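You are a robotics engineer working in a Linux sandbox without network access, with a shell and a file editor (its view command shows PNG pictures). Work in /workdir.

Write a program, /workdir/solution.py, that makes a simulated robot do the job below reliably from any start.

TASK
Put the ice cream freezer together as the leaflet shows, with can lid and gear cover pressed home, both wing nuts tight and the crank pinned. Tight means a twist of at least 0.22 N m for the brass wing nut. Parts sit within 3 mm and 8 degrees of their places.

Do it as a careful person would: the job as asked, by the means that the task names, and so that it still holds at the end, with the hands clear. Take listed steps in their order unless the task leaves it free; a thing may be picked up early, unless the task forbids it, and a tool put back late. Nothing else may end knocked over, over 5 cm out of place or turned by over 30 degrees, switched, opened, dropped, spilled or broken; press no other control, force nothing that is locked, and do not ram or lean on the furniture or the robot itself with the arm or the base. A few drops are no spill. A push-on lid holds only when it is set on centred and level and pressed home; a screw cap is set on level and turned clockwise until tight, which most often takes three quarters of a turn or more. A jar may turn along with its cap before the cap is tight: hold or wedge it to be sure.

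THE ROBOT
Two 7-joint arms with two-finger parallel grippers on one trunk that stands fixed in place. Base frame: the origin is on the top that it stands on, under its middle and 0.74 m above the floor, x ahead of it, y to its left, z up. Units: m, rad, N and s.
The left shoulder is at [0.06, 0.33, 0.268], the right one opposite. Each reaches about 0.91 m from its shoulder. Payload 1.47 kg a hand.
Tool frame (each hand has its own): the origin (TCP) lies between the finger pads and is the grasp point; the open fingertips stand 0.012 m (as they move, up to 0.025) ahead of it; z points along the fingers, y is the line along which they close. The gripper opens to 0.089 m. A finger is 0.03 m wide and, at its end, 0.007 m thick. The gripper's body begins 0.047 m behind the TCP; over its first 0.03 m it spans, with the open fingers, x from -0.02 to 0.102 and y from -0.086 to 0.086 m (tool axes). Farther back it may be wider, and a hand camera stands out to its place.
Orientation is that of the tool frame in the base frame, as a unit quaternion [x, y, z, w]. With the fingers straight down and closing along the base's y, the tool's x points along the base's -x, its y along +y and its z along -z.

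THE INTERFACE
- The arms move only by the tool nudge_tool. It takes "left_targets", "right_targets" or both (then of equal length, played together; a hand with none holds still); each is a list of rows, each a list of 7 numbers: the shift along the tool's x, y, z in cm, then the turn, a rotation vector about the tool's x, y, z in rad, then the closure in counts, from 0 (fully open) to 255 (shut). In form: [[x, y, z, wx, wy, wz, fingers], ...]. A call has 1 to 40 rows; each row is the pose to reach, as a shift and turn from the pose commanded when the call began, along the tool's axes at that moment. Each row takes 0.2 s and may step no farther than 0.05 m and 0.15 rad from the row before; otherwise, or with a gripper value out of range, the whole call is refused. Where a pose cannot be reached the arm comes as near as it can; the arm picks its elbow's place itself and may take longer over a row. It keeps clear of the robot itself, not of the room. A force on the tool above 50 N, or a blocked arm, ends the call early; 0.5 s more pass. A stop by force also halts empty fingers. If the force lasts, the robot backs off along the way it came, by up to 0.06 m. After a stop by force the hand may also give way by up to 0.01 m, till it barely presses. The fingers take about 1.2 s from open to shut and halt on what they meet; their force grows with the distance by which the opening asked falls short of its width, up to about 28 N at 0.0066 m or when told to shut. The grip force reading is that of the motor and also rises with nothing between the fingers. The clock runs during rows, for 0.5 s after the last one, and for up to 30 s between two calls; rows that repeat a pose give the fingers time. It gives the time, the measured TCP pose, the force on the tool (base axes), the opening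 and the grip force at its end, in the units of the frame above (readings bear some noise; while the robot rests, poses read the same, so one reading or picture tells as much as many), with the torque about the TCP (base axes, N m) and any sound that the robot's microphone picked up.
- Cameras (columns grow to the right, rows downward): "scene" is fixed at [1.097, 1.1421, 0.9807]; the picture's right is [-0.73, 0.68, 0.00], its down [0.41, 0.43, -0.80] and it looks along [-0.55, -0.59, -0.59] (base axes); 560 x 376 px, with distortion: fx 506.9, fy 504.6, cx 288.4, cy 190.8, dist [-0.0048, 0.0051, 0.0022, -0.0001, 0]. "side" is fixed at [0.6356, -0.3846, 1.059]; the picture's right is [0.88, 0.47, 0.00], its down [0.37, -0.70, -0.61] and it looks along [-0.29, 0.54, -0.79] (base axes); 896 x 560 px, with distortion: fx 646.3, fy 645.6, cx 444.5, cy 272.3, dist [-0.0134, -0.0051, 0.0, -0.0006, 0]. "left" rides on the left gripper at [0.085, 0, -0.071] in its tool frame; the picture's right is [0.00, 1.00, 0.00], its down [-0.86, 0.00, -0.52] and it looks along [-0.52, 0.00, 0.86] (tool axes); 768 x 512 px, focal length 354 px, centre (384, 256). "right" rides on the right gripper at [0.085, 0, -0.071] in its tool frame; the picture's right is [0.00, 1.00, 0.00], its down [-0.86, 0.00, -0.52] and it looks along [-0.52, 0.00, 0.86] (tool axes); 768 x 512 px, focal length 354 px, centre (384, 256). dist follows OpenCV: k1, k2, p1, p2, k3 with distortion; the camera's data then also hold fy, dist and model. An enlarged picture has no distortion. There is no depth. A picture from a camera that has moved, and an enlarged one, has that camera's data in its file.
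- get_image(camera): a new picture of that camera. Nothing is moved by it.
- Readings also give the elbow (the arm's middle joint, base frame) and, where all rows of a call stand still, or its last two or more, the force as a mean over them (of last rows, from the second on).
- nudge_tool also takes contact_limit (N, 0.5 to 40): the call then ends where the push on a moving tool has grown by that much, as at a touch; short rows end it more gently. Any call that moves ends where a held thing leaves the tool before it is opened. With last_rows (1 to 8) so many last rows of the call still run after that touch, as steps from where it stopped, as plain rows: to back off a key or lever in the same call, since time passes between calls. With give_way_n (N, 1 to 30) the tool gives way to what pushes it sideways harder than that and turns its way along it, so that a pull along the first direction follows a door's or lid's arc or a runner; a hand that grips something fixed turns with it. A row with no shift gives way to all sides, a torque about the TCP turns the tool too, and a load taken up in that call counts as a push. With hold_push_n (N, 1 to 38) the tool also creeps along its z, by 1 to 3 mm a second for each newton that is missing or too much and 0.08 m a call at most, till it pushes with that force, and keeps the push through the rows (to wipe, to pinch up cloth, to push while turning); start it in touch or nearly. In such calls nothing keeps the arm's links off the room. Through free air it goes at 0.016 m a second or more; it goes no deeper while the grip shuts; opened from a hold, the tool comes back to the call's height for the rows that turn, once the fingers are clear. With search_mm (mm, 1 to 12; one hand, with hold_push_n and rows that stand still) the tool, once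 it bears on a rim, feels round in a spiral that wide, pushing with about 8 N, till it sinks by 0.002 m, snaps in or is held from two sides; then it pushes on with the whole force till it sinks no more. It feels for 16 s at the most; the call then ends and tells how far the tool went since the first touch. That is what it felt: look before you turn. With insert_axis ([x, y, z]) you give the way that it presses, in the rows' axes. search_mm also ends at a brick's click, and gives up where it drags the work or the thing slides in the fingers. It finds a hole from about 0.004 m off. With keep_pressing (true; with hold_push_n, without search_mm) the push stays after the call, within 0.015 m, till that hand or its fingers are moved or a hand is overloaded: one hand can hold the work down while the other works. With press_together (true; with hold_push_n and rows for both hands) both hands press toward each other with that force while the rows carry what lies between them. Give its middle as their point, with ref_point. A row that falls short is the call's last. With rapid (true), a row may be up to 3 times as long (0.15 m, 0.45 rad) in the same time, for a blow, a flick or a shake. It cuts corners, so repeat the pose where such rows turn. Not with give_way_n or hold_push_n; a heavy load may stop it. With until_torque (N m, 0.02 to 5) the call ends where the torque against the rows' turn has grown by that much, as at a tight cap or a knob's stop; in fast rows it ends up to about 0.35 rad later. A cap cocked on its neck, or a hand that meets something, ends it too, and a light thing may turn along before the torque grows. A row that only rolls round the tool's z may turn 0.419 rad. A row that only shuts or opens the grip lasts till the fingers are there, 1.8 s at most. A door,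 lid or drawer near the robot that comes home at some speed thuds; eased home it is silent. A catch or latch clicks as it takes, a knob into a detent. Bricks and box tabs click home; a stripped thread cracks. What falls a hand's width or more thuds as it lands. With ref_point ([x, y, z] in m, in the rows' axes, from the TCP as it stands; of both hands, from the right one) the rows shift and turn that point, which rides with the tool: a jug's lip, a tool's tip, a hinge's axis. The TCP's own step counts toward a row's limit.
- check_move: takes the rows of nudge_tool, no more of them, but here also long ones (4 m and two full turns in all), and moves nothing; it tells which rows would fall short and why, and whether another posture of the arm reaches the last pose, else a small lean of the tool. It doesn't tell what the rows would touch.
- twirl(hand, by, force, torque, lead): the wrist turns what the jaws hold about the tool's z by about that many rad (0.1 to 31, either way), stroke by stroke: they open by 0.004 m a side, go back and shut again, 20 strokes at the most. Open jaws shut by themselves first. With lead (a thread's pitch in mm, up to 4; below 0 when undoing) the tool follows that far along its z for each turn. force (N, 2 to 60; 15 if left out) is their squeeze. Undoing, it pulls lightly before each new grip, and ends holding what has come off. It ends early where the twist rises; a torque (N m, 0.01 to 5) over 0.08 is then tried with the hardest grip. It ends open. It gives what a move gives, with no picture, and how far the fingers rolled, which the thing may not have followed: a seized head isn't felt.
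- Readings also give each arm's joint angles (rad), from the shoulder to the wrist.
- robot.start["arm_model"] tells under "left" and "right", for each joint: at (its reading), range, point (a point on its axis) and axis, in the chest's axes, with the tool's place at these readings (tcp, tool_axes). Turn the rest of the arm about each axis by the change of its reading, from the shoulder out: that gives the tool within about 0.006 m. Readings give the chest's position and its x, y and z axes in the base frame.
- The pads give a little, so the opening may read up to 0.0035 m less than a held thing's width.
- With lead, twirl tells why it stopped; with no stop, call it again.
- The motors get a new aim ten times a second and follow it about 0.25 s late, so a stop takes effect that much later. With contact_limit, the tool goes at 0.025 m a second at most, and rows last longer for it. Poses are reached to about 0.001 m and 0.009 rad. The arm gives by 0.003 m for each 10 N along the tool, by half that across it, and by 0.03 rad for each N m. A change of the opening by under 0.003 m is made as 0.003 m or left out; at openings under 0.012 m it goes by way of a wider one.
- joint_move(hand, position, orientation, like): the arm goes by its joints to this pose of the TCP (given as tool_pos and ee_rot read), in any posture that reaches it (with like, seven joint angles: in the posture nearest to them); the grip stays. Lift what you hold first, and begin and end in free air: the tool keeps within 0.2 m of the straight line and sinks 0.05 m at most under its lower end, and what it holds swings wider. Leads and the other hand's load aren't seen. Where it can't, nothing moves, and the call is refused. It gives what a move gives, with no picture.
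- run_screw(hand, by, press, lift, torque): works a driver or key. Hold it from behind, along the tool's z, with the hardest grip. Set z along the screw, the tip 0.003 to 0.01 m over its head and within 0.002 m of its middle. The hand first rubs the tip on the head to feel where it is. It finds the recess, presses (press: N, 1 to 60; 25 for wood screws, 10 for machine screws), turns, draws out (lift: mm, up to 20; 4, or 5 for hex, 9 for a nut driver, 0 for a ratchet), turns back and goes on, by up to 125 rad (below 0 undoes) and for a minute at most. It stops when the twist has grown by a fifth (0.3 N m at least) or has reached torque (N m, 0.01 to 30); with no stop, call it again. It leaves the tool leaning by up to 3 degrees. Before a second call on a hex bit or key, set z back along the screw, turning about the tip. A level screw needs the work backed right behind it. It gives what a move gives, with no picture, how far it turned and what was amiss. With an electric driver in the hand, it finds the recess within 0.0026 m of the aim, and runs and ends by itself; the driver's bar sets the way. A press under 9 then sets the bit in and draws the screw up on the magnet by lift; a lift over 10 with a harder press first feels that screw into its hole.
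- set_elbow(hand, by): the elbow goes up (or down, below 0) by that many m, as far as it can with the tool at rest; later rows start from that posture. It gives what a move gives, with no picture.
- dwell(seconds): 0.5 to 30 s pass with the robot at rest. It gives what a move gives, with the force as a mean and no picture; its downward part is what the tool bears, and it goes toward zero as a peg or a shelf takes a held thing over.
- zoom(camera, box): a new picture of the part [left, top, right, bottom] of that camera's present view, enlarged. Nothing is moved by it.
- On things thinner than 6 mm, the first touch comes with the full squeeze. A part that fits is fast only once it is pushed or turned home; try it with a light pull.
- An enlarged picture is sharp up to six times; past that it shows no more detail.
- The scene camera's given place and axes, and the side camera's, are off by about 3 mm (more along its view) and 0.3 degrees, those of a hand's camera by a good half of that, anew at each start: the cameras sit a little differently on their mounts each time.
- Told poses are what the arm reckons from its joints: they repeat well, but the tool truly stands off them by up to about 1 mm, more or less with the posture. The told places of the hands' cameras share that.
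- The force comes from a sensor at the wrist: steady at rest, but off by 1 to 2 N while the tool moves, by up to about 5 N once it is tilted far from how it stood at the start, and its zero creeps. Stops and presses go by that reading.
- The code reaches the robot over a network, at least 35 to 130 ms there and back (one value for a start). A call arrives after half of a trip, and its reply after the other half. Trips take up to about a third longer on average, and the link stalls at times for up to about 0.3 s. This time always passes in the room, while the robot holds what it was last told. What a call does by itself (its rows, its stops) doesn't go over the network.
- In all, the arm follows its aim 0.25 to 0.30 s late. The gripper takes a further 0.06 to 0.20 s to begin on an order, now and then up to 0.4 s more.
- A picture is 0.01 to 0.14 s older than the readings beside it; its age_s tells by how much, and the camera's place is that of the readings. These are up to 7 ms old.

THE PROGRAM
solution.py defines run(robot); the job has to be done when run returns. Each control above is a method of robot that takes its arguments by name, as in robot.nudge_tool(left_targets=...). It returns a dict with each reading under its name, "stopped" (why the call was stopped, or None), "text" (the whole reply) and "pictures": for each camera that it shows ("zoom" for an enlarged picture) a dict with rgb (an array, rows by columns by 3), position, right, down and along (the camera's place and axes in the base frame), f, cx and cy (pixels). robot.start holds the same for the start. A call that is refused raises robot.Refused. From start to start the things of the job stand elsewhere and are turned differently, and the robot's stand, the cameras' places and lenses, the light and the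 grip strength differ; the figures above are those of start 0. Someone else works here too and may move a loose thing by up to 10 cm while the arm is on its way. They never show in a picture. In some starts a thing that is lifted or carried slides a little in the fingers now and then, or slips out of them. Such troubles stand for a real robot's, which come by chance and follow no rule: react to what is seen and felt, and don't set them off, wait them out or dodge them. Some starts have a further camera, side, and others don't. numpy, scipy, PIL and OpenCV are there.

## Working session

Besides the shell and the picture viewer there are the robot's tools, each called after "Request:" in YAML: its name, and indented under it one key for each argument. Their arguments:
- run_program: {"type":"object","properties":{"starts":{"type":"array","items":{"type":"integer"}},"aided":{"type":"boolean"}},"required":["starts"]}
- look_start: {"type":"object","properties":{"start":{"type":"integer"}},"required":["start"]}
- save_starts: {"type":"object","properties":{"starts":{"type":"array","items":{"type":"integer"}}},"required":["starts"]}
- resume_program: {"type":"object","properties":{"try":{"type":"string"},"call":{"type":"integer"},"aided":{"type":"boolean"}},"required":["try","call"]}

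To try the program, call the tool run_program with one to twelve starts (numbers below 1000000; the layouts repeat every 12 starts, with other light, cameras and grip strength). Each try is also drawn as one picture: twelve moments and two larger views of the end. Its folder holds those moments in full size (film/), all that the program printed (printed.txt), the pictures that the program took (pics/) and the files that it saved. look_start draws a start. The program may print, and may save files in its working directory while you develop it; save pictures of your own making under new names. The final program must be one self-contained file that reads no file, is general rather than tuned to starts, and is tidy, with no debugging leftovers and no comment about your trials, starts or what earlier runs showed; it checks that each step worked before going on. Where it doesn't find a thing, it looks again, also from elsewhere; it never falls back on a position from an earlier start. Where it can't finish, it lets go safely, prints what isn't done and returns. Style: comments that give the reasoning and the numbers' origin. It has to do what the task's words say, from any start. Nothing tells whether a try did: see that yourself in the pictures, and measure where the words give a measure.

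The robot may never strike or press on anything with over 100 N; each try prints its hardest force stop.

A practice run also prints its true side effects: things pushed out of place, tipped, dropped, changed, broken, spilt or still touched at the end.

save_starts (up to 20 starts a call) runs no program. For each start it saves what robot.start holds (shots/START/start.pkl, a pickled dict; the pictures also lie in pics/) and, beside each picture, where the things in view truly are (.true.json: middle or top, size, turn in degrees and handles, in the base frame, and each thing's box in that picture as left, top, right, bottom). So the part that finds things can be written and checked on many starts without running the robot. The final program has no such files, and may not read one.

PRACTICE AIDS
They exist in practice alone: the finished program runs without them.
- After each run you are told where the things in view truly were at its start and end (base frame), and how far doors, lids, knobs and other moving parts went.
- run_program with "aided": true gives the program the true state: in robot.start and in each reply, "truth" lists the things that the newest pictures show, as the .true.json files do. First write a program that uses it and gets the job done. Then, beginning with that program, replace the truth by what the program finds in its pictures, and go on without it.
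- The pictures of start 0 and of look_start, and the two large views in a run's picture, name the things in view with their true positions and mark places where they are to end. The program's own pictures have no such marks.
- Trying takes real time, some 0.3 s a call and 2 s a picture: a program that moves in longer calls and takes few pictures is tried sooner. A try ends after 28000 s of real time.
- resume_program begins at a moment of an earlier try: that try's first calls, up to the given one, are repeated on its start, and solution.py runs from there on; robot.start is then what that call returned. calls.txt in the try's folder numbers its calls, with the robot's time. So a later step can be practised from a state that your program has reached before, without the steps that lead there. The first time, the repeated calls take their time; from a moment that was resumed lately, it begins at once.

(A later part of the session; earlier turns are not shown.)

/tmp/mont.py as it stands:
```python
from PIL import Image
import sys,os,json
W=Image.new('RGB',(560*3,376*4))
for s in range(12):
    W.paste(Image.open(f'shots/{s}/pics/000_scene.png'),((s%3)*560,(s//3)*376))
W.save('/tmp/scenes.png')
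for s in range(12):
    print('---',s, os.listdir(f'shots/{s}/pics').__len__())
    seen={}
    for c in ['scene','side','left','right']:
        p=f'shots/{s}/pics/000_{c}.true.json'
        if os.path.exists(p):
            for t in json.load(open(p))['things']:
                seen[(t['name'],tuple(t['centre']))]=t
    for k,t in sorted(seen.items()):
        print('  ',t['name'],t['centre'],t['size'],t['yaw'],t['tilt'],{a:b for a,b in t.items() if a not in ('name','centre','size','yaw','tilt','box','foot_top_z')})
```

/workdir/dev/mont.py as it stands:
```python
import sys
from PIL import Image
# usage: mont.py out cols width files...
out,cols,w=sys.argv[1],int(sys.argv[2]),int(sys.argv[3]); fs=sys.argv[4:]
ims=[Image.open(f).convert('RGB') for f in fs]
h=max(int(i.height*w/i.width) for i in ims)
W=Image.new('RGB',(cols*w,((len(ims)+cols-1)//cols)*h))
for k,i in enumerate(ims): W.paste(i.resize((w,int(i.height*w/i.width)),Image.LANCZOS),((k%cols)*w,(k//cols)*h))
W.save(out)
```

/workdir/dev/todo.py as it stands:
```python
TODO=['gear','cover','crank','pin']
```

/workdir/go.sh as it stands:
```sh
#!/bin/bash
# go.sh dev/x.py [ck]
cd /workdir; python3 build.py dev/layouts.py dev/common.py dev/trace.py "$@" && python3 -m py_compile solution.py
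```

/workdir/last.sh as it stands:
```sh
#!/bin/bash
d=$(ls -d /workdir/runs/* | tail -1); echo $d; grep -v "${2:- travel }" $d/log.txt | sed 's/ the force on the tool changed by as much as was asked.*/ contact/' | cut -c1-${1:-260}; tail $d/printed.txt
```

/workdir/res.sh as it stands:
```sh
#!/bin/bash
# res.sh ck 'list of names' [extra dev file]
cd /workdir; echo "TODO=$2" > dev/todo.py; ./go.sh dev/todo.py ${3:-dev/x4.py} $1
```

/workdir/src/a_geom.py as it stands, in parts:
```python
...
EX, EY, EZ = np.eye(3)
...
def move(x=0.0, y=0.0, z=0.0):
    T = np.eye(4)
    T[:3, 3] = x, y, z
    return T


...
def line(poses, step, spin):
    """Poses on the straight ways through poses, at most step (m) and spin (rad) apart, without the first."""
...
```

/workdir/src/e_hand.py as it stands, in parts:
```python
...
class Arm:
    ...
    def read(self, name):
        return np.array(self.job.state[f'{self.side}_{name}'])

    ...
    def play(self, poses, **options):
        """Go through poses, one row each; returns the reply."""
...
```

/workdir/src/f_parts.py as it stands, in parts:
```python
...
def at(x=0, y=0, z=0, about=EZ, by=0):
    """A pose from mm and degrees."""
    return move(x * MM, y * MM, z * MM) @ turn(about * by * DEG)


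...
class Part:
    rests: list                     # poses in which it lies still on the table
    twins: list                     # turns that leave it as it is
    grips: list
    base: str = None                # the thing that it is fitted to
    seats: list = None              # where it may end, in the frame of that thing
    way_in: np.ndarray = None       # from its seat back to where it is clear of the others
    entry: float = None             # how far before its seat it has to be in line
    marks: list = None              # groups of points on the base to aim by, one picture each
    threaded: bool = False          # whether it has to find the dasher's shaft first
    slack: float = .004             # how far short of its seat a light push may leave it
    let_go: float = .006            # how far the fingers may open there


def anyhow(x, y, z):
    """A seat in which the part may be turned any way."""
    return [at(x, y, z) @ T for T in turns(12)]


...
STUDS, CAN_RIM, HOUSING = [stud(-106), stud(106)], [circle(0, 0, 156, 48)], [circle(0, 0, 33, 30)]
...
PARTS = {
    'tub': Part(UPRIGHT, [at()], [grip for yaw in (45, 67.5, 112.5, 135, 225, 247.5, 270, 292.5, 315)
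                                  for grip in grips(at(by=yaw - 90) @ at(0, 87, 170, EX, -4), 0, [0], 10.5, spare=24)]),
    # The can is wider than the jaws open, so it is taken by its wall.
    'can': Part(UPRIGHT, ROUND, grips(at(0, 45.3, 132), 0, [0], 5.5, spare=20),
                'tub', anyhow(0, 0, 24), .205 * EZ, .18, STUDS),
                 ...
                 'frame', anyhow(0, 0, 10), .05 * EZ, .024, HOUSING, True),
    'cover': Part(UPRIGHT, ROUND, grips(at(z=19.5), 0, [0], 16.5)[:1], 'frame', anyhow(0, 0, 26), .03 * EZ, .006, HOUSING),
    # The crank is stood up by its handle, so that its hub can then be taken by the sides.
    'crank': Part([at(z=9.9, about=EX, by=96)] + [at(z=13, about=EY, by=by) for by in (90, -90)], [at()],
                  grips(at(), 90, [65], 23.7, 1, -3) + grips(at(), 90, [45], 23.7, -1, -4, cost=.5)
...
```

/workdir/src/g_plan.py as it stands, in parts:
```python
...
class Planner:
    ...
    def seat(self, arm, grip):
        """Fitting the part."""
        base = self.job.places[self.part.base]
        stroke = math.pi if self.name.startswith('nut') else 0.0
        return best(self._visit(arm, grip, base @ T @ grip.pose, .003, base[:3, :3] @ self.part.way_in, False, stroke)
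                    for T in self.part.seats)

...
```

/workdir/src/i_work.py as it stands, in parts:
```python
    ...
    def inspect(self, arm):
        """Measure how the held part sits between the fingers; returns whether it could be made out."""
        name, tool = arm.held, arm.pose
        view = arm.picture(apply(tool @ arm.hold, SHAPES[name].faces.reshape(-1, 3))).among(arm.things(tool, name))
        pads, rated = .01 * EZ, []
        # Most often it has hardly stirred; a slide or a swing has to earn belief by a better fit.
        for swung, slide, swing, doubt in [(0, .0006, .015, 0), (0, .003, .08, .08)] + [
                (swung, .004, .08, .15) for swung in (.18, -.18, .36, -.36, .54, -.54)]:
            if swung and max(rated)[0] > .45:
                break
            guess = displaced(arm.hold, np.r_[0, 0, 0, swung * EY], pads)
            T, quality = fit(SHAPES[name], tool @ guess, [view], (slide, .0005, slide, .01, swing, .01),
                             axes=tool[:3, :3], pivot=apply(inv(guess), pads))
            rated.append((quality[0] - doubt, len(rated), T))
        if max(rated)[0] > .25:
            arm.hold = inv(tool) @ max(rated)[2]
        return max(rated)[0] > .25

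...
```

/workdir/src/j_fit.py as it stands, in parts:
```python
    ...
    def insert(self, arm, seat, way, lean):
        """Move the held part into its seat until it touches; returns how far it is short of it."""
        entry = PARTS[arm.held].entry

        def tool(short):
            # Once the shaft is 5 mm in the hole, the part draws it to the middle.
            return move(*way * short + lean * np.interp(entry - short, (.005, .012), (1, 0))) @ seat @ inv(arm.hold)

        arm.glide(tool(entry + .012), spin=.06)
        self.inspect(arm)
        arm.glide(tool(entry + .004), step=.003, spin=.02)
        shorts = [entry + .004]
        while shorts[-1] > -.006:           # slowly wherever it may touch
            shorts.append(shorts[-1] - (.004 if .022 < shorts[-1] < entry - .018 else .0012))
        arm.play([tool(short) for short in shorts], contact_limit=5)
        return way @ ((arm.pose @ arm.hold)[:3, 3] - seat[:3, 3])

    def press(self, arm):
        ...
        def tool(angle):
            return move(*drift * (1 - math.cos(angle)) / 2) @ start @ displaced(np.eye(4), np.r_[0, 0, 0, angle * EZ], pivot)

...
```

```bash
cd /workdir; ./last.sh 190 'jaws\| travel .*[0-9]  $\| sight [lr]' | head -120
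```

```text
/workdir/runs/026_start7
#### INSTALL gear
PLAN gear cost 3.9 left grip 0 stop False 0.8s
  fit#1 locate gear n=1 q=[0.67] d= [-1.1   2.7   0.53] r= [-0.1   0.12  0.  ]
463 t=857.3 fetch l [174.8 640.4  78.2] F [ 0.1 -0.3  1.2] M [ 0.05  0.01 -0.01] w=36.4  
  fit#2 locate gear n=1 q=[0.74] d= [0.21 0.03 0.32] r= [-0.01  0.05  0.  ]
466 t=860.9 fetch l [175.  640.8  43.3] F [0.1 0.  1. ] M [ 0.03  0.02 -0.02] w=36.4 {'contact_limit': 6} 
468 t=863.9 lift l [174.9 640.7  83.9] F [-0.2  0.  -0.2] M [ 0.   -0.02 -0.02] w=19.6  
  fit#3 inspect gear n=1 q=[0.76] d= [0.19 0.01 0.01] r= [ 0.   -0.06 -0.  ]
  fit#4 inspect gear n=1 q=[0.76] d= [ 0.21 -0.   -0.02] r= [-0.03 -0.07 -0.02]
  fit#5 sight frame n=4 q=[0.39 0.2  0.71 0.58] d= [-0.62  0.79  0.14] r= [0.03 0.02 0.89]
  fit#6 line_up dasher n=4 q=[0.58 0.52 0.56 0.37] d= [-0.13  0.13 -0.17] r= [-0.18 -0.3   0.02]
490 t=890.9 insert l [275.8 212.5 288.8] F [ 0.  -0.1 -0.2] M [ 0.03  0.01 -0.02] w=18.4  
  fit#7 inspect gear n=1 q=[0.77] d= [ 0.21 -0.03  0.15] r= [-0.19 -0.03  0.01]
  fit#8 inspect gear n=1 q=[0.77] d= [ 0.25 -0.03  0.12] r= [-0.18 -0.09  0.01]
492 t=892.3 insert l [276.1 212.6 281. ] F [-0.2 -0.1  0.1] M [ 0.01 -0.02 -0.01] w=18.4  
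493 t=898.4 insert l [274.8 211.8 253.4] F [-0.4  0.1  1.4] M [ 0.01 -0.03 -0.02] w=18.4 {'contact_limit': 5} stopped in row 28 (left hand): contact
SHORT gear 0.325 lean [0.7 0.6 0. ]
495 t=900.8 release l [274.7 212.1 273.4] F [ 0.  -0.1  0.8] M [ 0.02  0.   -0.02] w=26.0  
496 t=901.7 release l [275.2 212.3 323.8] F [-0.1 -0.4  0.8] M [ 0.07  0.   -0.02] w=26.0  
  fit#9 locate gear n=1 q=[0.79] d= [0.3  0.09 0.15] r= [ 0.15 -0.04  0.  ]
RESULT gear in frame [ 0.  -0.3 10.5] [ -0.1  -0.  -90.2]
== checkpoint aftergear call 498 wall 89s
#### INSTALL cover
PLAN cover cost 1.2 left grip 0 stop False 0.7s
  fit#10 locate cover n=1 q=[0.81] d= [-0.14  1.31  0.45] r= [-0.26  0.13 -0.  ]
505 t=912.2 fetch l [294.  649.3  79.4] F [-0.1 -0.3  0.9] M [ 0.02  0.01 -0.02] w=32.0  
  fit#11 locate cover n=1 q=[0.73] d= [ 0.2   0.35 -0.18] r= [ 0.46 -0.34 -0.  ]
508 t=915.8 fetch l [294.2 648.8  44.9] F [0.2 0.  0.9] M [ 0.    0.04 -0.02] w=32.0 {'contact_limit': 6} 
510 t=918.8 lift l [294.6 648.9  85. ] F [-0.1 -0.3  0.4] M [ 0.05 -0.01 -0.02] w=17.2  
  fit#12 inspect cover n=1 q=[0.72] d= [ 0.25 -0.35 -0.46] r= [ 0.13 -0.08  0.07]
  fit#13 inspect cover n=1 q=[0.73] d= [ 0.35 -0.33 -0.58] r= [ 0.17 -0.26  0.08]
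  fit#14 sight frame n=2 q=[0.8  0.82] d= [-0.25 -0.32  0.21] r= [-0.08 -0.03 -0.32]
526 t=945.3 insert l [276.2 211.1 290.4] F [-0.5 -0.2  0.7] M [ 0.03 -0.08  0.  ] w=17.2  
  fit#15 inspect cover n=1 q=[0.71] d= [ 0.55 -0.02 -0.06] r= [-0.02  0.38  0.04]
  fit#16 inspect cover n=1 q=[0.73] d= [ 0.92 -0.03 -0.5 ] r= [-0.1  -0.36  0.05]
528 t=946.7 insert l [275.4 211.6 282.2] F [0.1 0.  0.8] M [-0.01  0.03 -0.01] w=17.2  
529 t=949.7 insert l [275.4 211.6 273.6] F [-0.1  0.   1.8] M [ 0.    0.   -0.03] w=17.2 {'contact_limit': 5} stopped in row 12 (left hand): contact
SHORT cover 1.079 lean [0. 0. 0.]
530 t=953.3 press l [275.1 211.5 272.4] F [-15.6   8.5  36.7] M [ 0.23  0.33 -0.01] w=17.2 {'hold_push_n': 38} heard: snap
531 t=954.0 press l [275.1 211.5 272.4] F [-14.8   8.1  34.7] M [ 0.19  0.29 -0.01] w=17.2  
533 t=957.9 release l [275.  211.5 274.5] F [-0.1 -0.1  1.2] M [ 0.02 -0.01 -0.02] w=22.8  
534 t=958.9 release l [275.2 211.4 325.1] F [0.  0.  0.9] M [ 0.01  0.   -0.01] w=22.8  
  fit#17 locate cover n=1 q=[0.54] d= [-0.42  0.41  0.69] r= [0.24 0.26 0.  ]
RESULT cover in frame [ 0.1  0.4 26.6] [  0.4  -0.3 -90.1]
== checkpoint aftercover call 536 wall 185s
#### INSTALL crank
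PLAN crank cost 11.9 left grip 15 stop [452. 418.  10.] 3.5s
  fit#18 locate crank n=1 q=[0.35] d= [ 7.71 -0.04  0.33] r= [-0.2  -0.4   0.27]
542 t=970.3 fetch l [361.3 524.1  63.7] F [-0.3 -0.2  1.2] M [ 0.03 -0.04 -0.01] w=38.8  
  fit#19 locate crank n=1 q=[0.36] d= [0.32 0.11 0.13] r= [-0.18 -0.45 -0.64]
545 t=974.0 fetch l [362.4 524.4  28.2] F [ 0.  -0.2  1. ] M [ 0.03  0.01 -0.02] w=38.8 {'contact_limit': 6} 
547 t=976.7 lift l [362.7 524.7  68.4] F [-0.1 -0.2  0.1] M [ 0.06  0.02 -0.02] w=23.6  
  fit#20 inspect crank n=1 q=[0.34] d= [ 0.03 -0.09 -0.13] r= [-0.09 -0.15 -0.13]
  fit#21 inspect crank n=1 q=[0.48] d= [-1.15 -0.13 -2.16] r= [-0.18  4.99 -0.47]
  fit#22 inspect crank n=1 q=[0.4] d= [-0.41 -0.14 -3.2 ] r= [-0.44 -5.91 -0.11]
  fit#23 inspect crank n=1 q=[0.48] d= [-1.53 -0.23 -1.69] r= [ 0.05 14.96 -0.68]
  fit#24 inspect crank n=1 q=[0.42] d= [-0.03 -0.25 -3.87] r= [ -0.36 -15.63   0.03]
  fit#25 inspect crank n=1 q=[0.29] d= [-0.56 -0.16  0.04] r= [ 0.03 22.22 -0.35]
  fit#26 inspect crank n=1 q=[0.37] d= [ 0.41 -0.   -4.96] r= [ -0.57 -24.83   0.59]
  fit#27 inspect crank n=1 q=[0.23] d= [ 0.22 -0.02  8.64] r= [ 0.08 13.47 -0.01]
   JOINTS [-0.066  0.065 -0.08   2.176 -0.339  1.456  1.723] asked [ 0.09   0.069 -0.24   2.174 -0.329  1.455  1.715]
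  fit#28 inspect crank n=1 q=[0.54] d= [-0.08  0.09 -0.16] r= [-0.48 -0.51  0.13]
  fit#29 inspect crank n=1 q=[0.5] d= [ 0.01 -0.01 -0.29] r= [-0.36  0.74  0.01]
558 t=994.8 lay l [393.8 369.   73.6] F [-0.6 -0.1  0. ] M [-0.12 -0.07 -0.1 ] w=23.6  
559 t=997.2 lay l [393.5 369.1  67.6] F [-0.7  0.3  0.8] M [-0.08 -0.14 -0.12] w=23.6 {'contact_limit': 3} stopped in row 9 (left hand): contact
561 t=999.8 release l [404.3 351.9  69.6] F [-0.7  0.3  0.8] M [-0.1  -0.07 -0.09] w=39.2  
562 t=1000.8 release l [429.6 310.1  73.3] F [-1.   0.4  0.6] M [-0.1  -0.06 -0.12] w=39.2  
PLAN crank cost 5.4 left grip 1 stop False 0.1s
  fit#30 locate crank n=1 q=[0.34] d= [ 4.39  4.55 -0.52] r= [ 0.13  0.07 -1.53]
568 t=1008.9 fetch l [485.3 437.6  58.7] F [-0.2  0.3  1.1] M [ 0.01 -0.1   0.  ] w=39.2  
  fit#31 locate crank n=1 q=[0.29] d= [-0.18 -0.25  0.07] r= [-0.02  0.07  0.47]
571 t=1011.0 bring l [503.4 447.3  92.8] F [-0.3  0.2  0.9] M [ 0.01 -0.1  -0.01] w=39.2  
  detect crank 2 True [424. 403.  44.] 0.8s
PLAN crank cost 5.2 left grip 1 stop False 0.1s
  fit#32 locate crank n=1 q=[0.37] d= [ 0.08  1.13 -0.46] r= [-0.05  0.15 -0.54]
582 t=1027.1 fetch l [484.9 437.7  57.8] F [-0.5  0.3  0.8] M [ 0.01 -0.12  0.01] w=40.0  
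  fit#33 locate crank n=1 q=[0.3] d= [-0.16 -0.28 -0.05] r= [0.01 0.06 0.4 ]
585 t=1029.7 bring l [503.3 448.2  92.6] F [-0.5  0.5  0.9] M [-0.03 -0.11  0.01] w=40.0  
  detect crank 2 True [424. 403.  44.] 0.8s
PLAN crank cost 5.2 left grip 1 stop False 0.1s
  fit#34 locate crank n=1 q=[0.3] d= [ 0.86  1.15 -0.3 ] r= [-0.08 -0.09  0.05]
596 t=1045.8 fetch l [485.  437.8  58.5] F [-0.3  0.2  1. ] M [ 0.  -0.1  0. ] w=39.6  
  fit#35 locate crank n=1 q=[0.29] d= [-0.97 -0.41 -0.54] r= [-0.01  0.13 -0.03]
599 t=1048.0 bring l [503.  448.3  92.5] F [-0.3  0.3  0.8] M [ 0.   -0.08  0.  ] w=39.6  
  detect crank 2 True [424. 403.  44.] 0.8s
PLAN crank cost 5.2 left grip 1 stop False 0.1s
  fit#36 locate crank n=1 q=[0.38] d= [ 0.15  1.3  -0.2 ] r= [-0.24  0.18  0.53]
610 t=1064.2 fetch l [485.1 438.4  58.4] F [-0.1  0.6  1.1] M [-0.03 -0.08  0.01] w=39.6  
  fit#37 locate crank n=1 q=[0.29] d= [-0.26 -0.28 -0.45] r= [ 0.07  0.3  -0.14]
613 t=1066.4 bring l [502.7 448.6  92. ] F [-0.4  0.5  0.8] M [-0.02 -0.11  0.01] w=39.6  
  detect crank 2 True [424. 403.  43.] 0.8s
PLAN crank cost 5.2 left grip 1 stop False 0.1s
  fit#38 locate crank n=1 q=[0.39] d= [ 0.02  0.89 -0.41] r= [-0.09  0.23  0.6 ]
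624 t=1082.6 fetch l [485.3 437.6  58.5] F [-0.3  0.5  0.9] M [-0.02 -0.09  0.  ] w=39.6  
  fit#39 locate crank n=1 q=[0.32] d= [-0.17 -0.24  0.06] r= [-0.01  0.11 -0.07]
627 t=1086.2 fetch l [469.1 428.6  28.5] F [-1.6  0.3  3.4] M [ 0.02 -0.04  0.01] w=39.6 {'contact_limit': 6} 
629 t=1089.2 lift l [468.8 429.   68. ] F [-0.2  0.3  0. ] M [ 0.03 -0.11  0.  ] w=24.0  
  fit#40 inspect crank n=1 q=[0.17] d= [0.11 0.19 0.06] r= [-0.18  0.12 -0.28]
  fit#41 inspect crank n=1 q=[0.83] d= [-2.29 -0.16 -2.75] r= [-0.21 11.65 -0.21]
  fit#42 sight frame n=2 q=[0.68 0.69] d= [-0.08  0.82  0.16] r= [-0.01 -0.03  0.06]
642 t=1107.5 insert l [238.2 381.8 235.8] F [0.  0.2 0.3] M [ 0.11  0.05 -0.05] w=24.0  
  fit#43 inspect crank n=1 q=[0.82] d= [-0.06 -0.1  -0.02] r= [ 0.    0.39 -0.11]
  fit#44 inspect crank n=1 q=[0.86] d= [-1.06  0.04  0.94] r= [ 0.08  0.35 -0.04]
644 t=1109.0 insert l [239.8 374.  236. ] F [-0.1  0.2  0.3] M [ 0.12  0.04 -0.03] w=24.0  
645 t=1111.5 insert l [241.5 368.1 237.7] F [ 1.6 -0.6  1.9] M [0.07 0.03 0.  ] w=24.0 {'contact_limit': 5} stopped in row 10 (left hand): contact
SHORT crank 33.04 lean [0. 0. 0.]
646 t=1113.1 mount l [237.5 386.2 236.4] F [ 0.  -0.1  0.2] M [ 0.14  0.03 -0.04] w=24.0  
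  fit#45 sight frame n=2 q=[0.68 0.62] d= [-0.09  0.09 -0.27] r= [-0.02 -0.04  0.1 ]
658 t=1125.4 insert l [238.1 382.1 236.2] F [ 0.  -0.2  0.5] M [ 0.16  0.04 -0.03] w=24.0  
  fit#46 inspect crank n=1 q=[0.8] d= [-0.13  0.02  0.11] r= [ 0.01  0.04 -0.04]
  fit#47 inspect crank n=1 q=[0.87] d= [-1.1   0.14  1.04] r= [ 0.05 -0.01  0.03]
660 t=1126.9 insert l [240.  374.7 236.1] F [0.  0.1 0.4] M [ 0.14  0.03 -0.03] w=24.0  
661 t=1131.6 insert l [244.4 354.4 237.6] F [ 0.9 -0.9  2.1] M [0.09 0.   0.03] w=24.0 {'contact_limit': 5} stopped in row 21 (left hand): contact
SHORT crank 18.92 lean [0. 0. 0.]
662 t=1134.0 mount l [237.1 387.5 236.5] F [ 0.2 -0.3  0.1] M [ 0.13  0.05 -0.05] w=24.0  
  fit#48 sight frame n=2 q=[0.68 0.61] d= [ 0.01 -0.01 -0.02] r= [-0.03 -0.04 -0.01]
672 t=1143.5 insert l [238.2 382.6 236. ] F [-0.1  0.1  0.3] M [ 0.12  0.04 -0.02] w=24.0  
  fit#49 inspect crank n=1 q=[0.81] d= [-0.07 -0.01  0.07] r= [-0.04 -0.01 -0.04]
  fit#50 inspect crank n=1 q=[0.85] d= [-0.94  0.1   0.9 ] r= [ 0.02 -0.33  0.02]
```

```bash
cd /workdir; d=runs/026_start7; python3 dev/mont.py /tmp/m.jpg 2 760 $d/f018_crank.jpg $d/f021_crank.jpg $d/f030_crank.jpg $d/f039_crank.jpg $d/f043_crank.jpg $d/f047_crank.jpg;  python3 dev/mont.py /tmp/m2.jpg 1 1500 $d/f045_frame.jpg
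```

```text
(no output)
```

View /tmp/m.jpg

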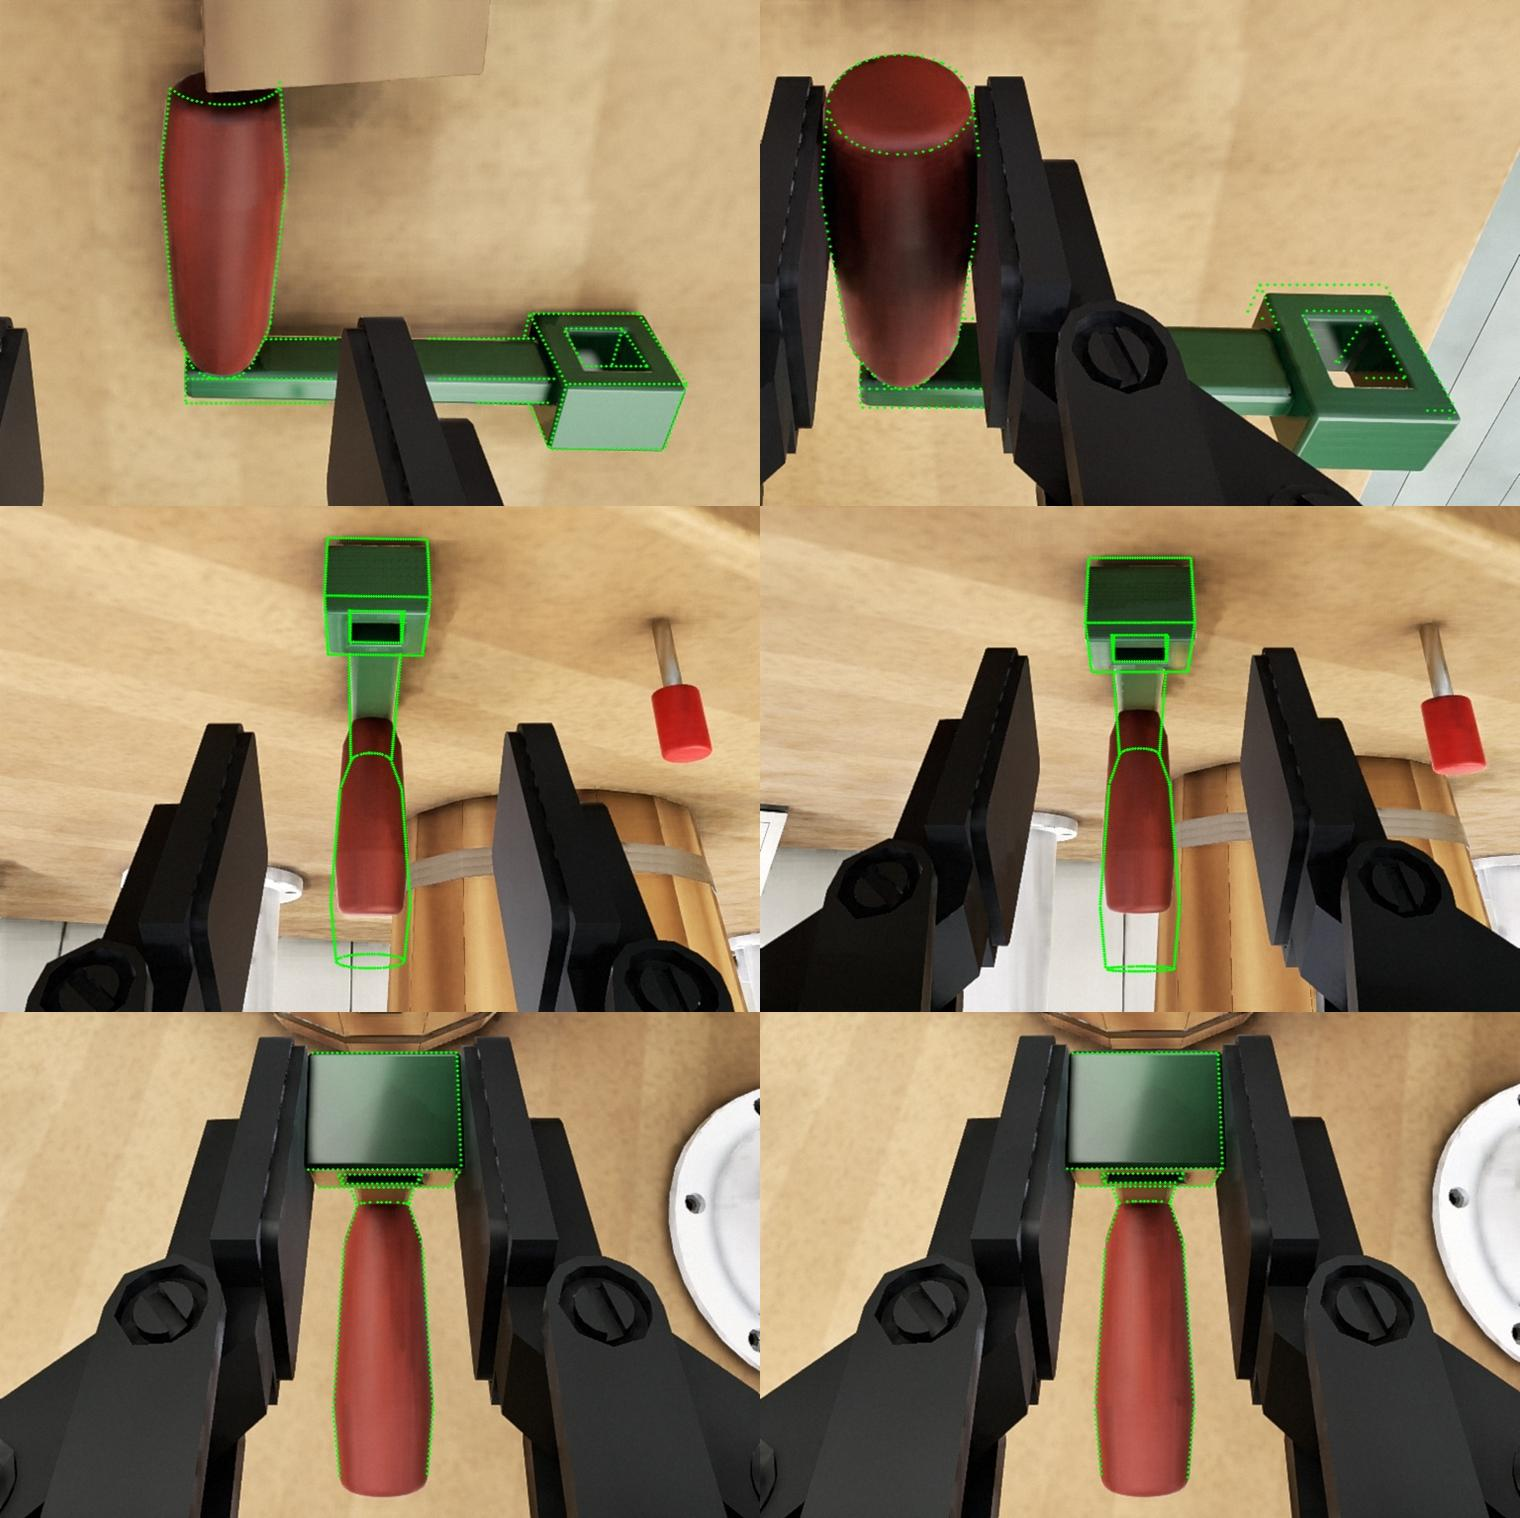

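View /workdir/runs/026_start7/f045_frame.jpg

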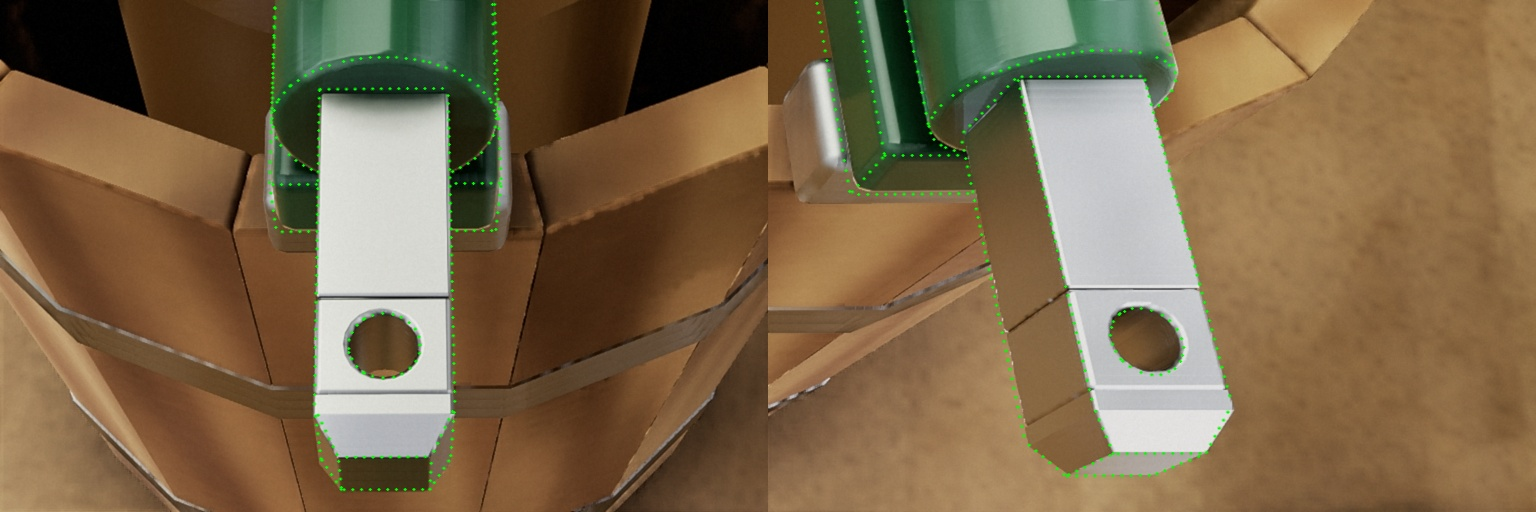

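View /workdir/runs/026_start7/film.png

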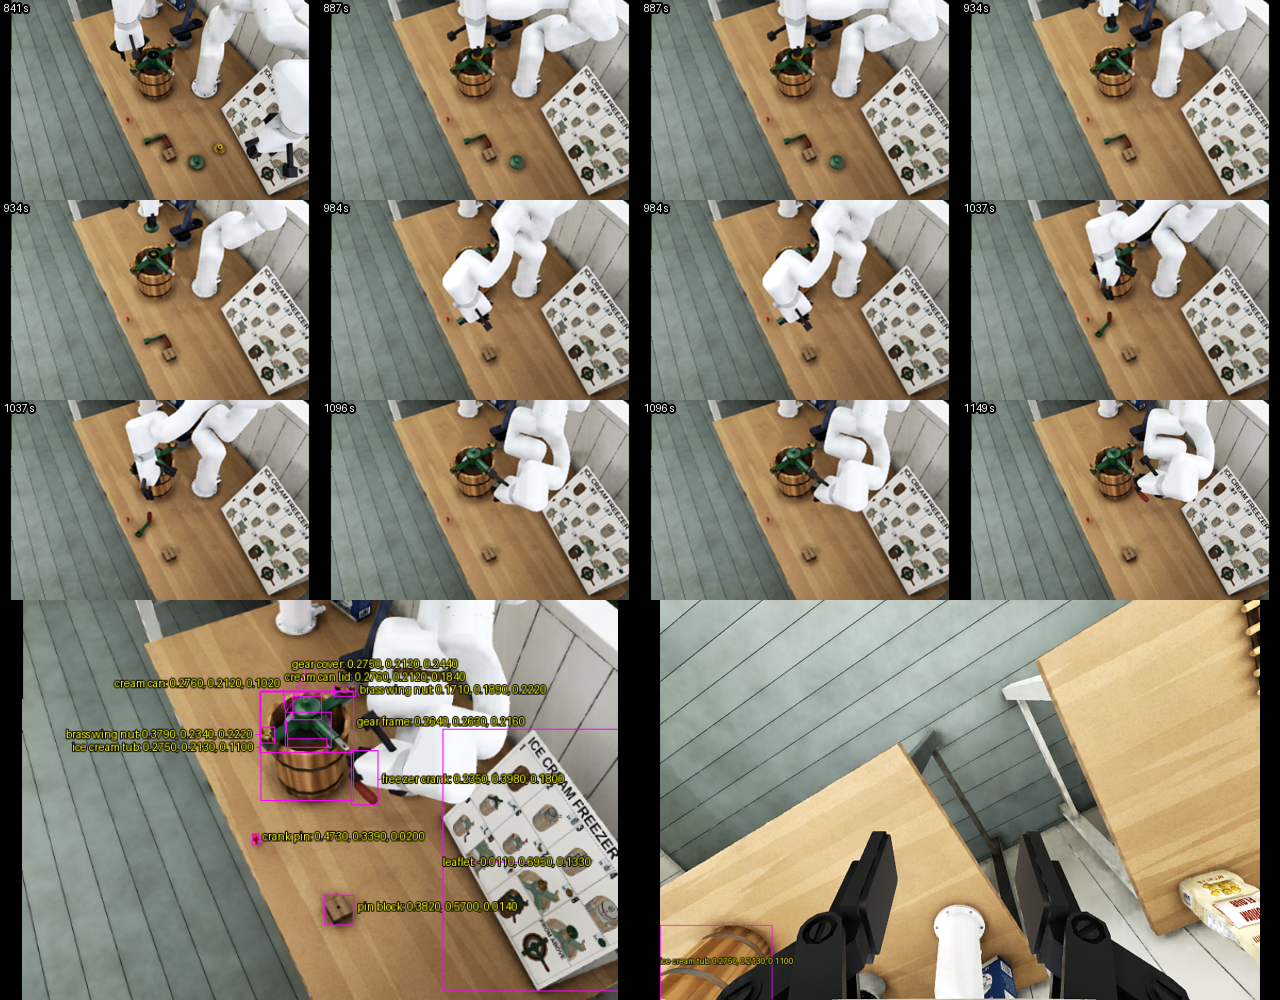

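```bash
cd /workdir; python3 - <<'E'
p='src/j_fit.py'; s=open(p).read()
s=s.replace('''        arm.play([tool(short) for short in shorts], contact_limit=5)
        return way @ ((arm.pose @ arm.hold)[:3, 3] - seat[:3, 3])
''','''        rows, short = [tool(short) for short in shorts], math.inf
        for _ in range(10):
            arm.play(rows, contact_limit=5)
            before, short = short, way @ ((arm.pose @ arm.hold)[:3, 3] - seat[:3, 3])
            if short < part.slack or short > before - .0003:
                break
            # A chamfer has pushed the hand aside; going on from there follows it.
            rows = line([arm.aim, move(*-way * (short + .004)) @ arm.aim], .0012, 1)
        return short
''')
s=s.replace('''        entry = PARTS[arm.held].entry
''','''        part = PARTS[arm.held]
        entry = part.entry
''')
open(p,'w').write(s)
p='src/f_parts.py'; s=open(p).read()
s=s.replace("at(z=9.9, about=EX, by=96)","at(z=9.9, about=EX, by=84.4)").replace("slack: float = .004 ","slack: float = .002 ")
s=s.replace("'frame', anyhow(0, 0, 26), .03 * EZ, .006, HOUSING)","'frame', anyhow(0, 0, 26), .03 * EZ, .006, HOUSING, slack=.003)")
open(p,'w').write(s)
p='src/i_work.py'; s=open(p).read()
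s=s.replace("[(0, .0006, .015, 0), (0, .003, .08, .08)]","[(0, .0006, .015, 0), (0, .003, .08, .03)]").replace("(slide, .0005, slide, .01, swing, .01)","(slide, .0005, slide, .02, swing, .02)")
open(p,'w').write(s)
E
./res.sh runs/026_start7/ck_aftercover.pkl "['crank','pin']"
```

```text
resume at call 536
```

Request:
resume_program:
  try: "026_start7"
  call: 536

```text
start 7: the program crashed; ended at 996 s after 24 calls; force stops 0; side effects: ic crank is still touched; picture: runs/027_start7/film.png
truly, at the start (base frame, m): ice cream tub middle [0.27, 0.251, 0.11], turned 90.0 degrees; cream can middle [0.165, 0.066, 0.078], turned 6.0 degrees; ice cream dasher middle [0.377, 0.034, 0.032], turned -77.0 degrees; gear frame middle [0.266, 0.451, 0.016], turned 91.0 degrees; bevel gear middle [0.175, 0.64, 0.013], turned 49.0 degrees; freezer crank middle [0.401, 0.502, 0.013], turned 87.0 degrees; crank pin middle [0.473, 0.339, 0.02], turned -175.0 degrees; cream can lid middle [0.234, -0.084, 0.014], turned 75.0 degrees; brass wing nut middle [0.447, 0.209, 0.009], turned 6.0 degrees; brass wing nut middle [0.427, 0.262, 0.009], turned 28.0 degrees; gear cover middle [0.295, 0.648, 0.018], turned 112.0 degrees; leaflet middle [-0.011, 0.695, 0.133], turned 83.0 degrees
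truly, at the end (base frame, m): ice cream tub middle [0.275, 0.213, 0.11], turned 102.0 degrees; cream can middle [0.276, 0.212, 0.102], turned 47.0 degrees; ice cream dasher middle [0.276, 0.212, 0.131], turned 59.0 degrees; gear frame middle [0.264, 0.263, 0.216], turned 102.0 degrees; bevel gear middle [0.275, 0.212, 0.223], turned -30.0 degrees; freezer crank middle [0.388, 0.473, 0.143], turned 46.0 degrees; crank pin middle [0.473, 0.339, 0.02], turned -175.0 degrees; cream can lid middle [0.276, 0.212, 0.184], turned 124.0 degrees; brass wing nut middle [0.379, 0.234, 0.222], turned -75.0 degrees; brass wing nut middle [0.171, 0.189, 0.222], turned -33.0 degrees; gear cover middle [0.275, 0.212, 0.244], turned 34.0 degrees; pin block middle [0.382, 0.57, 0.014], turned 90.0 degrees; leaflet middle [-0.011, 0.695, 0.133], turned 83.0 degrees
Traceback (most recent call last):
  File "solution.py", line 1914, in run
    for name in todo: job.install(name)
                      ~~~~~~~~~~~^^^^^^
  File "solution.py", line 1896, in install
    log('#### INSTALL',name); _install(self,name); b=PARTS[name].base
                              ~~~~~~~~^^^^^^^^^^^
  File "solution.py", line 1775, in install
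    self.mount(next((arm for arm in self.arms if arm.held), None) or self.bring(name))
                                                                     ~~~~~~~~~~^^^^^^
  File "solution.py", line 1655, in bring
    self.lay(take.arm, stop)
    ~~~~~~~~^^^^^^^^^^^^^^^^
  File "solution.py", line 1633, in lay
    arm.travel(visit.posture)
    ~~~~~~~~~~^^^^^^^^^^^^^^^
  File "solution.py", line 990, in travel
    raise Trouble(f'the {self.side} arm does not get where it should')
<run_path>.Trouble: the left arm does not get where it should
```

```bash
cd /workdir; ./last.sh 190 'jaws\| travel .*[0-9]  $\| sight [lr]' | head -90
```

```text
/workdir/runs/027_start7
#### INSTALL crank
PLAN crank cost 11.4 left grip 13 stop [372. 466.  10.] 3.4s
  fit#1 locate crank n=1 q=[0.36] d= [7.23 0.39 0.26] r= [-0.16 -0.58 -0.08]
543 t=970.6 fetch l [363.1 546.7  64.1] F [-0.2 -0.2  1.3] M [ 0.1  -0.03 -0.02] w=38.8  
  fit#2 locate crank n=1 q=[0.38] d= [0.94 0.63 0.  ] r= [ 0.06 -0.31 -1.09]
546 t=974.3 fetch l [363.9 532.9  32.4] F [ 0.  -0.1  1.3] M [ 0.11  0.01 -0.03] w=38.8 {'contact_limit': 6} 
548 t=977.2 lift l [363.4 532.6  72.6] F [ 0.   0.  -0.1] M [ 0.07  0.02 -0.02] w=23.6  
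  fit#3 inspect crank n=1 q=[0.4] d= [0.07 0.2  0.07] r= [-0.77  0.37  0.37]
  fit#4 inspect crank n=1 q=[0.59] d= [-2.4  -0.29 -0.66] r= [-1.32  3.   -0.3 ]
   JOINTS [-0.358  0.023 -0.494  2.358  0.599  1.18  -0.311] asked [-0.507  0.023 -0.345  2.356  0.594  1.18  -0.309]
   JOINTS [-0.365  0.023 -0.499  2.365  0.627  1.183 -0.408] asked [-0.531  0.022 -0.33   2.364  0.624  1.182 -0.403]
   JOINTS [-0.401  0.017 -0.52   2.407  0.801  1.19  -0.965] asked [-0.559  0.019 -0.364  2.407  0.801  1.191 -0.97 ]
   JOINTS [-0.429  0.021 -0.539  2.435  0.935  1.203 -1.407] asked [-0.602  0.014 -0.366  2.44   0.937  1.197 -1.405]
   JOINTS [-0.445  0.019 -0.55   2.454  1.014  1.208 -1.669] asked [-0.597  0.017 -0.399  2.456  1.017  1.205 -1.671]
                                                                     ~~~~~~~~~~^^^^^^
  File "solution.py", line 1655, in bring
    self.lay(take.arm, stop)
    ~~~~~~~~^^^^^^^^^^^^^^^^
  File "solution.py", line 1633, in lay
    arm.travel(visit.posture)
    ~~~~~~~~~~^^^^^^^^^^^^^^^
  File "solution.py", line 990, in travel
    raise Trouble(f'the {self.side} arm does not get where it should')
<run_path>.Trouble: the left arm does not get where it should
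```

```bash
cd /workdir; cat dev/ba.py; python3 - <<'E'
import cv2,pickle,numpy as np
ims=[]
for f in ['026_start7/f019','027_start7/f002','027_start7/f004','026_start7/f041']:
    im=cv2.imread(f'/workdir/runs/{f}_crank.jpg'); ims.append(im)
cv2.imwrite('/tmp/m.jpg',np.vstack([np.hstack(ims[:2]),np.hstack(ims[2:])]))
E
```

```text
import sys,json,pickle,glob,os
import numpy as np, cv2
np.set_printoptions(precision=3,suppress=True,linewidth=170)
def load(*names):
    for n in names: exec(compile(open('/workdir/src/'+n+'.py').read(),n,'exec'),globals())
load('a_geom','c_vision')
def pic(name):
    j=json.load(open(name+'.json')); j['rgb']=cv2.imread(name+'.png')[...,::-1].copy(); return j
def outline_idx(shape,T,view,count):
    eye = apply(inv(T), view.eye)
    facing = np.einsum('ijk,ik->ij', shape.sides, eye - shape.ends[:, 0]) > 0
    idx=np.flatnonzero((facing[:, 0] != facing[:, 1]) | (facing.any(1) & shape.sharp))
    idx=idx[(view.depth(apply(T, shape.ends[idx])) > .02).all(1)]; ends=shape.ends[idx]
    pixels = view.project(apply(T, ends)); run = np.r_[0, np.cumsum(norm(pixels[:, 1] - pixels[:, 0]) + 1e-6)]
    at = np.arange(1, run[-1], max(2., run[-1] / (6 * count))); k = np.searchsorted(run, at) - 1
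    t=((at - run[k]) / (run[k + 1] - run[k])); P=ends[k,0]+(ends[k,1]-ends[k,0])*t[:,None]
    m=np.flatnonzero(view.inside(view.project(apply(T,P)))); m=m[::max(1,len(m)//(2*count))]; m=m[view.sees(apply(T,P[m]),[(shape,T)])]
    return idx[k[m]],t[m]
def ba(builders,dims,free,obs,poses,cams,psig,csig=(.002,.003),reaches=(8,6,4,3,2.5,2,2),count=300,minc=10,verbose=True):
    """obs: (pic, camkey, builder key, pose key, blockers)"""
    p0={k:v.copy() for k,v in poses.items()}; d0=dict(dims)
    ix={}; n=0
    for k in cams: ix['c',k]=n; n+=6
    for k in poses: ix['p',k]=n; n+=6
    for k in free: ix['d',k]=n; n+=1
    views=[View(o[0]) for o in obs]; told=[v.pose.copy() for v in views]
    for reach in reaches:
        S={k:b(dims) for k,b in builders.items()}; D={}
        for k,b in builders.items():
            for f in free:
                s=b({**dims,f:dims[f]+.01})
                if s.ends.shape!=S[k].ends.shape: print('topology',f); continue
                d=(s.ends-S[k].ends)/.01
                if np.abs(d).max()>1e-9: D[k,f]=d
        H=np.zeros((n,n)); g=np.zeros(n); stats=[]
        for o,v,t0 in zip(obs,views,told):
            v.pose=t0@cams[o[1]]; v.eye=v.pose[:3,3]; v.blockers=o[4] if len(o)>4 else []; s=S[o[2]]; T=poses[o[3]]
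            k,t=outline_idx(s,T,v,count)
            if len(k)<5: stats.append((0,0)); continue
            al=s.ends[k,1]-s.ends[k,0]; e=Edges(v,T,s.ends[k,0]+al*t[:,None],unit(al),T[:3,3])
            off,con=e.nearest(reach,max(1,reach/4)); way=e.jacobian[:,:3]
            A=np.zeros((len(k),n)); i=ix['p',o[3]]; A[:,i:i+6]=e.jacobian
            i=ix['c',o[1]]; Rc=v.pose[:3,:3]; A[:,i:i+3]=-way@Rc; A[:,i+3:i+6]=-np.cross(e.points-v.eye,way)@Rc
            for f in free:
                if (o[2],f) in D: d=D[o[2],f][k]; A[:,ix['d',f]]=np.einsum('ij,ij->i',way@T[:3,:3],d[:,0]+(d[:,1]-d[:,0])*t[:,None])
            w=(con>minc)*con/(con+25)/(1+(off/(reach/2.5))**2)**2/(reach/3)**2/10
            H+=(A.T*w)@A; g+=(A.T*w)@off; ok=(con>minc)&(abs(off)<1.5); stats.append((ok.mean(),np.sqrt((off[ok]**2).mean()) if ok.any() else 0))
        for k in cams:
            i=ix['c',k]; s=np.repeat(csig,3); H[range(i,i+6),range(i,i+6)]+=1/s**2; g[i:i+6]-=np.r_[cams[k][:3,3],rotvec(cams[k])]/s**2
        for k in poses:
            i=ix['p',k]; s=np.array(psig(k)); H[range(i,i+6),range(i,i+6)]+=1/s**2; g[i:i+6]-=np.r_[poses[k][:3,3]-p0[k][:3,3],rotvec(poses[k]@inv(p0[k]))]/s**2
        for k in free: i=ix['d',k]; H[i,i]+=1/2.**2; g[i]-=(dims[k]-d0[k])/2.**2
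        x=np.linalg.solve(H,g)
        for k in cams: i=ix['c',k]; cams[k]=cams[k]@move(*x[i:i+3])@turn(x[i+3:i+6])
        for k in poses: i=ix['p',k]; poses[k]=displaced(poses[k],x[i:i+6],poses[k][:3,3])
        for k in free: dims[k]+=x[ix['d',k]]
    C=np.sqrt(np.diag(np.linalg.inv(H)))
    if verbose: print(' '.join(f'{k}={dims[k]:.2f}({C[ix["d",k]]:.2f})' for k in free)); print('inliers',np.array(stats)[:24,0].round(2),'rms',np.mean(np.array(stats)[:,1]).round(2))
    return views
def overlay(view,items,sc=1,count=900,gamma=1):
    im=cv2.resize((255*(view.rgb[...,::-1]/255.)**gamma).astype(np.uint8),None,fx=sc,fy=sc,interpolation=cv2.INTER_CUBIC)
    for s,T in items:
        P,_=outline(s,T,view,count)
        for u in (view.project(apply(T,P))+.5)*sc-.5: cv2.circle(im,(int(round(u[0]*8)),int(round(u[1]*8))),5,(255,0,255),-1,cv2.LINE_AA,3)
    return im
def grid(ims,cols,out='/tmp/a.png',w=None):
    if w: ims=[cv2.resize(i,(w,int(i.shape[0]*w/i.shape[1])),interpolation=cv2.INTER_AREA) for i in ims]
    h=max(i.shape[0] for i in ims); w=max(i.shape[1] for i in ims); W=np.zeros((h*((len(ims)+cols-1)//cols),w*cols,3),np.uint8)
    for k,i in enumerate(ims): W[k//cols*h:k//cols*h+i.shape[0],k%cols*w:k%cols*w+i.shape[1]]=i
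    cv2.imwrite(out,W)
```

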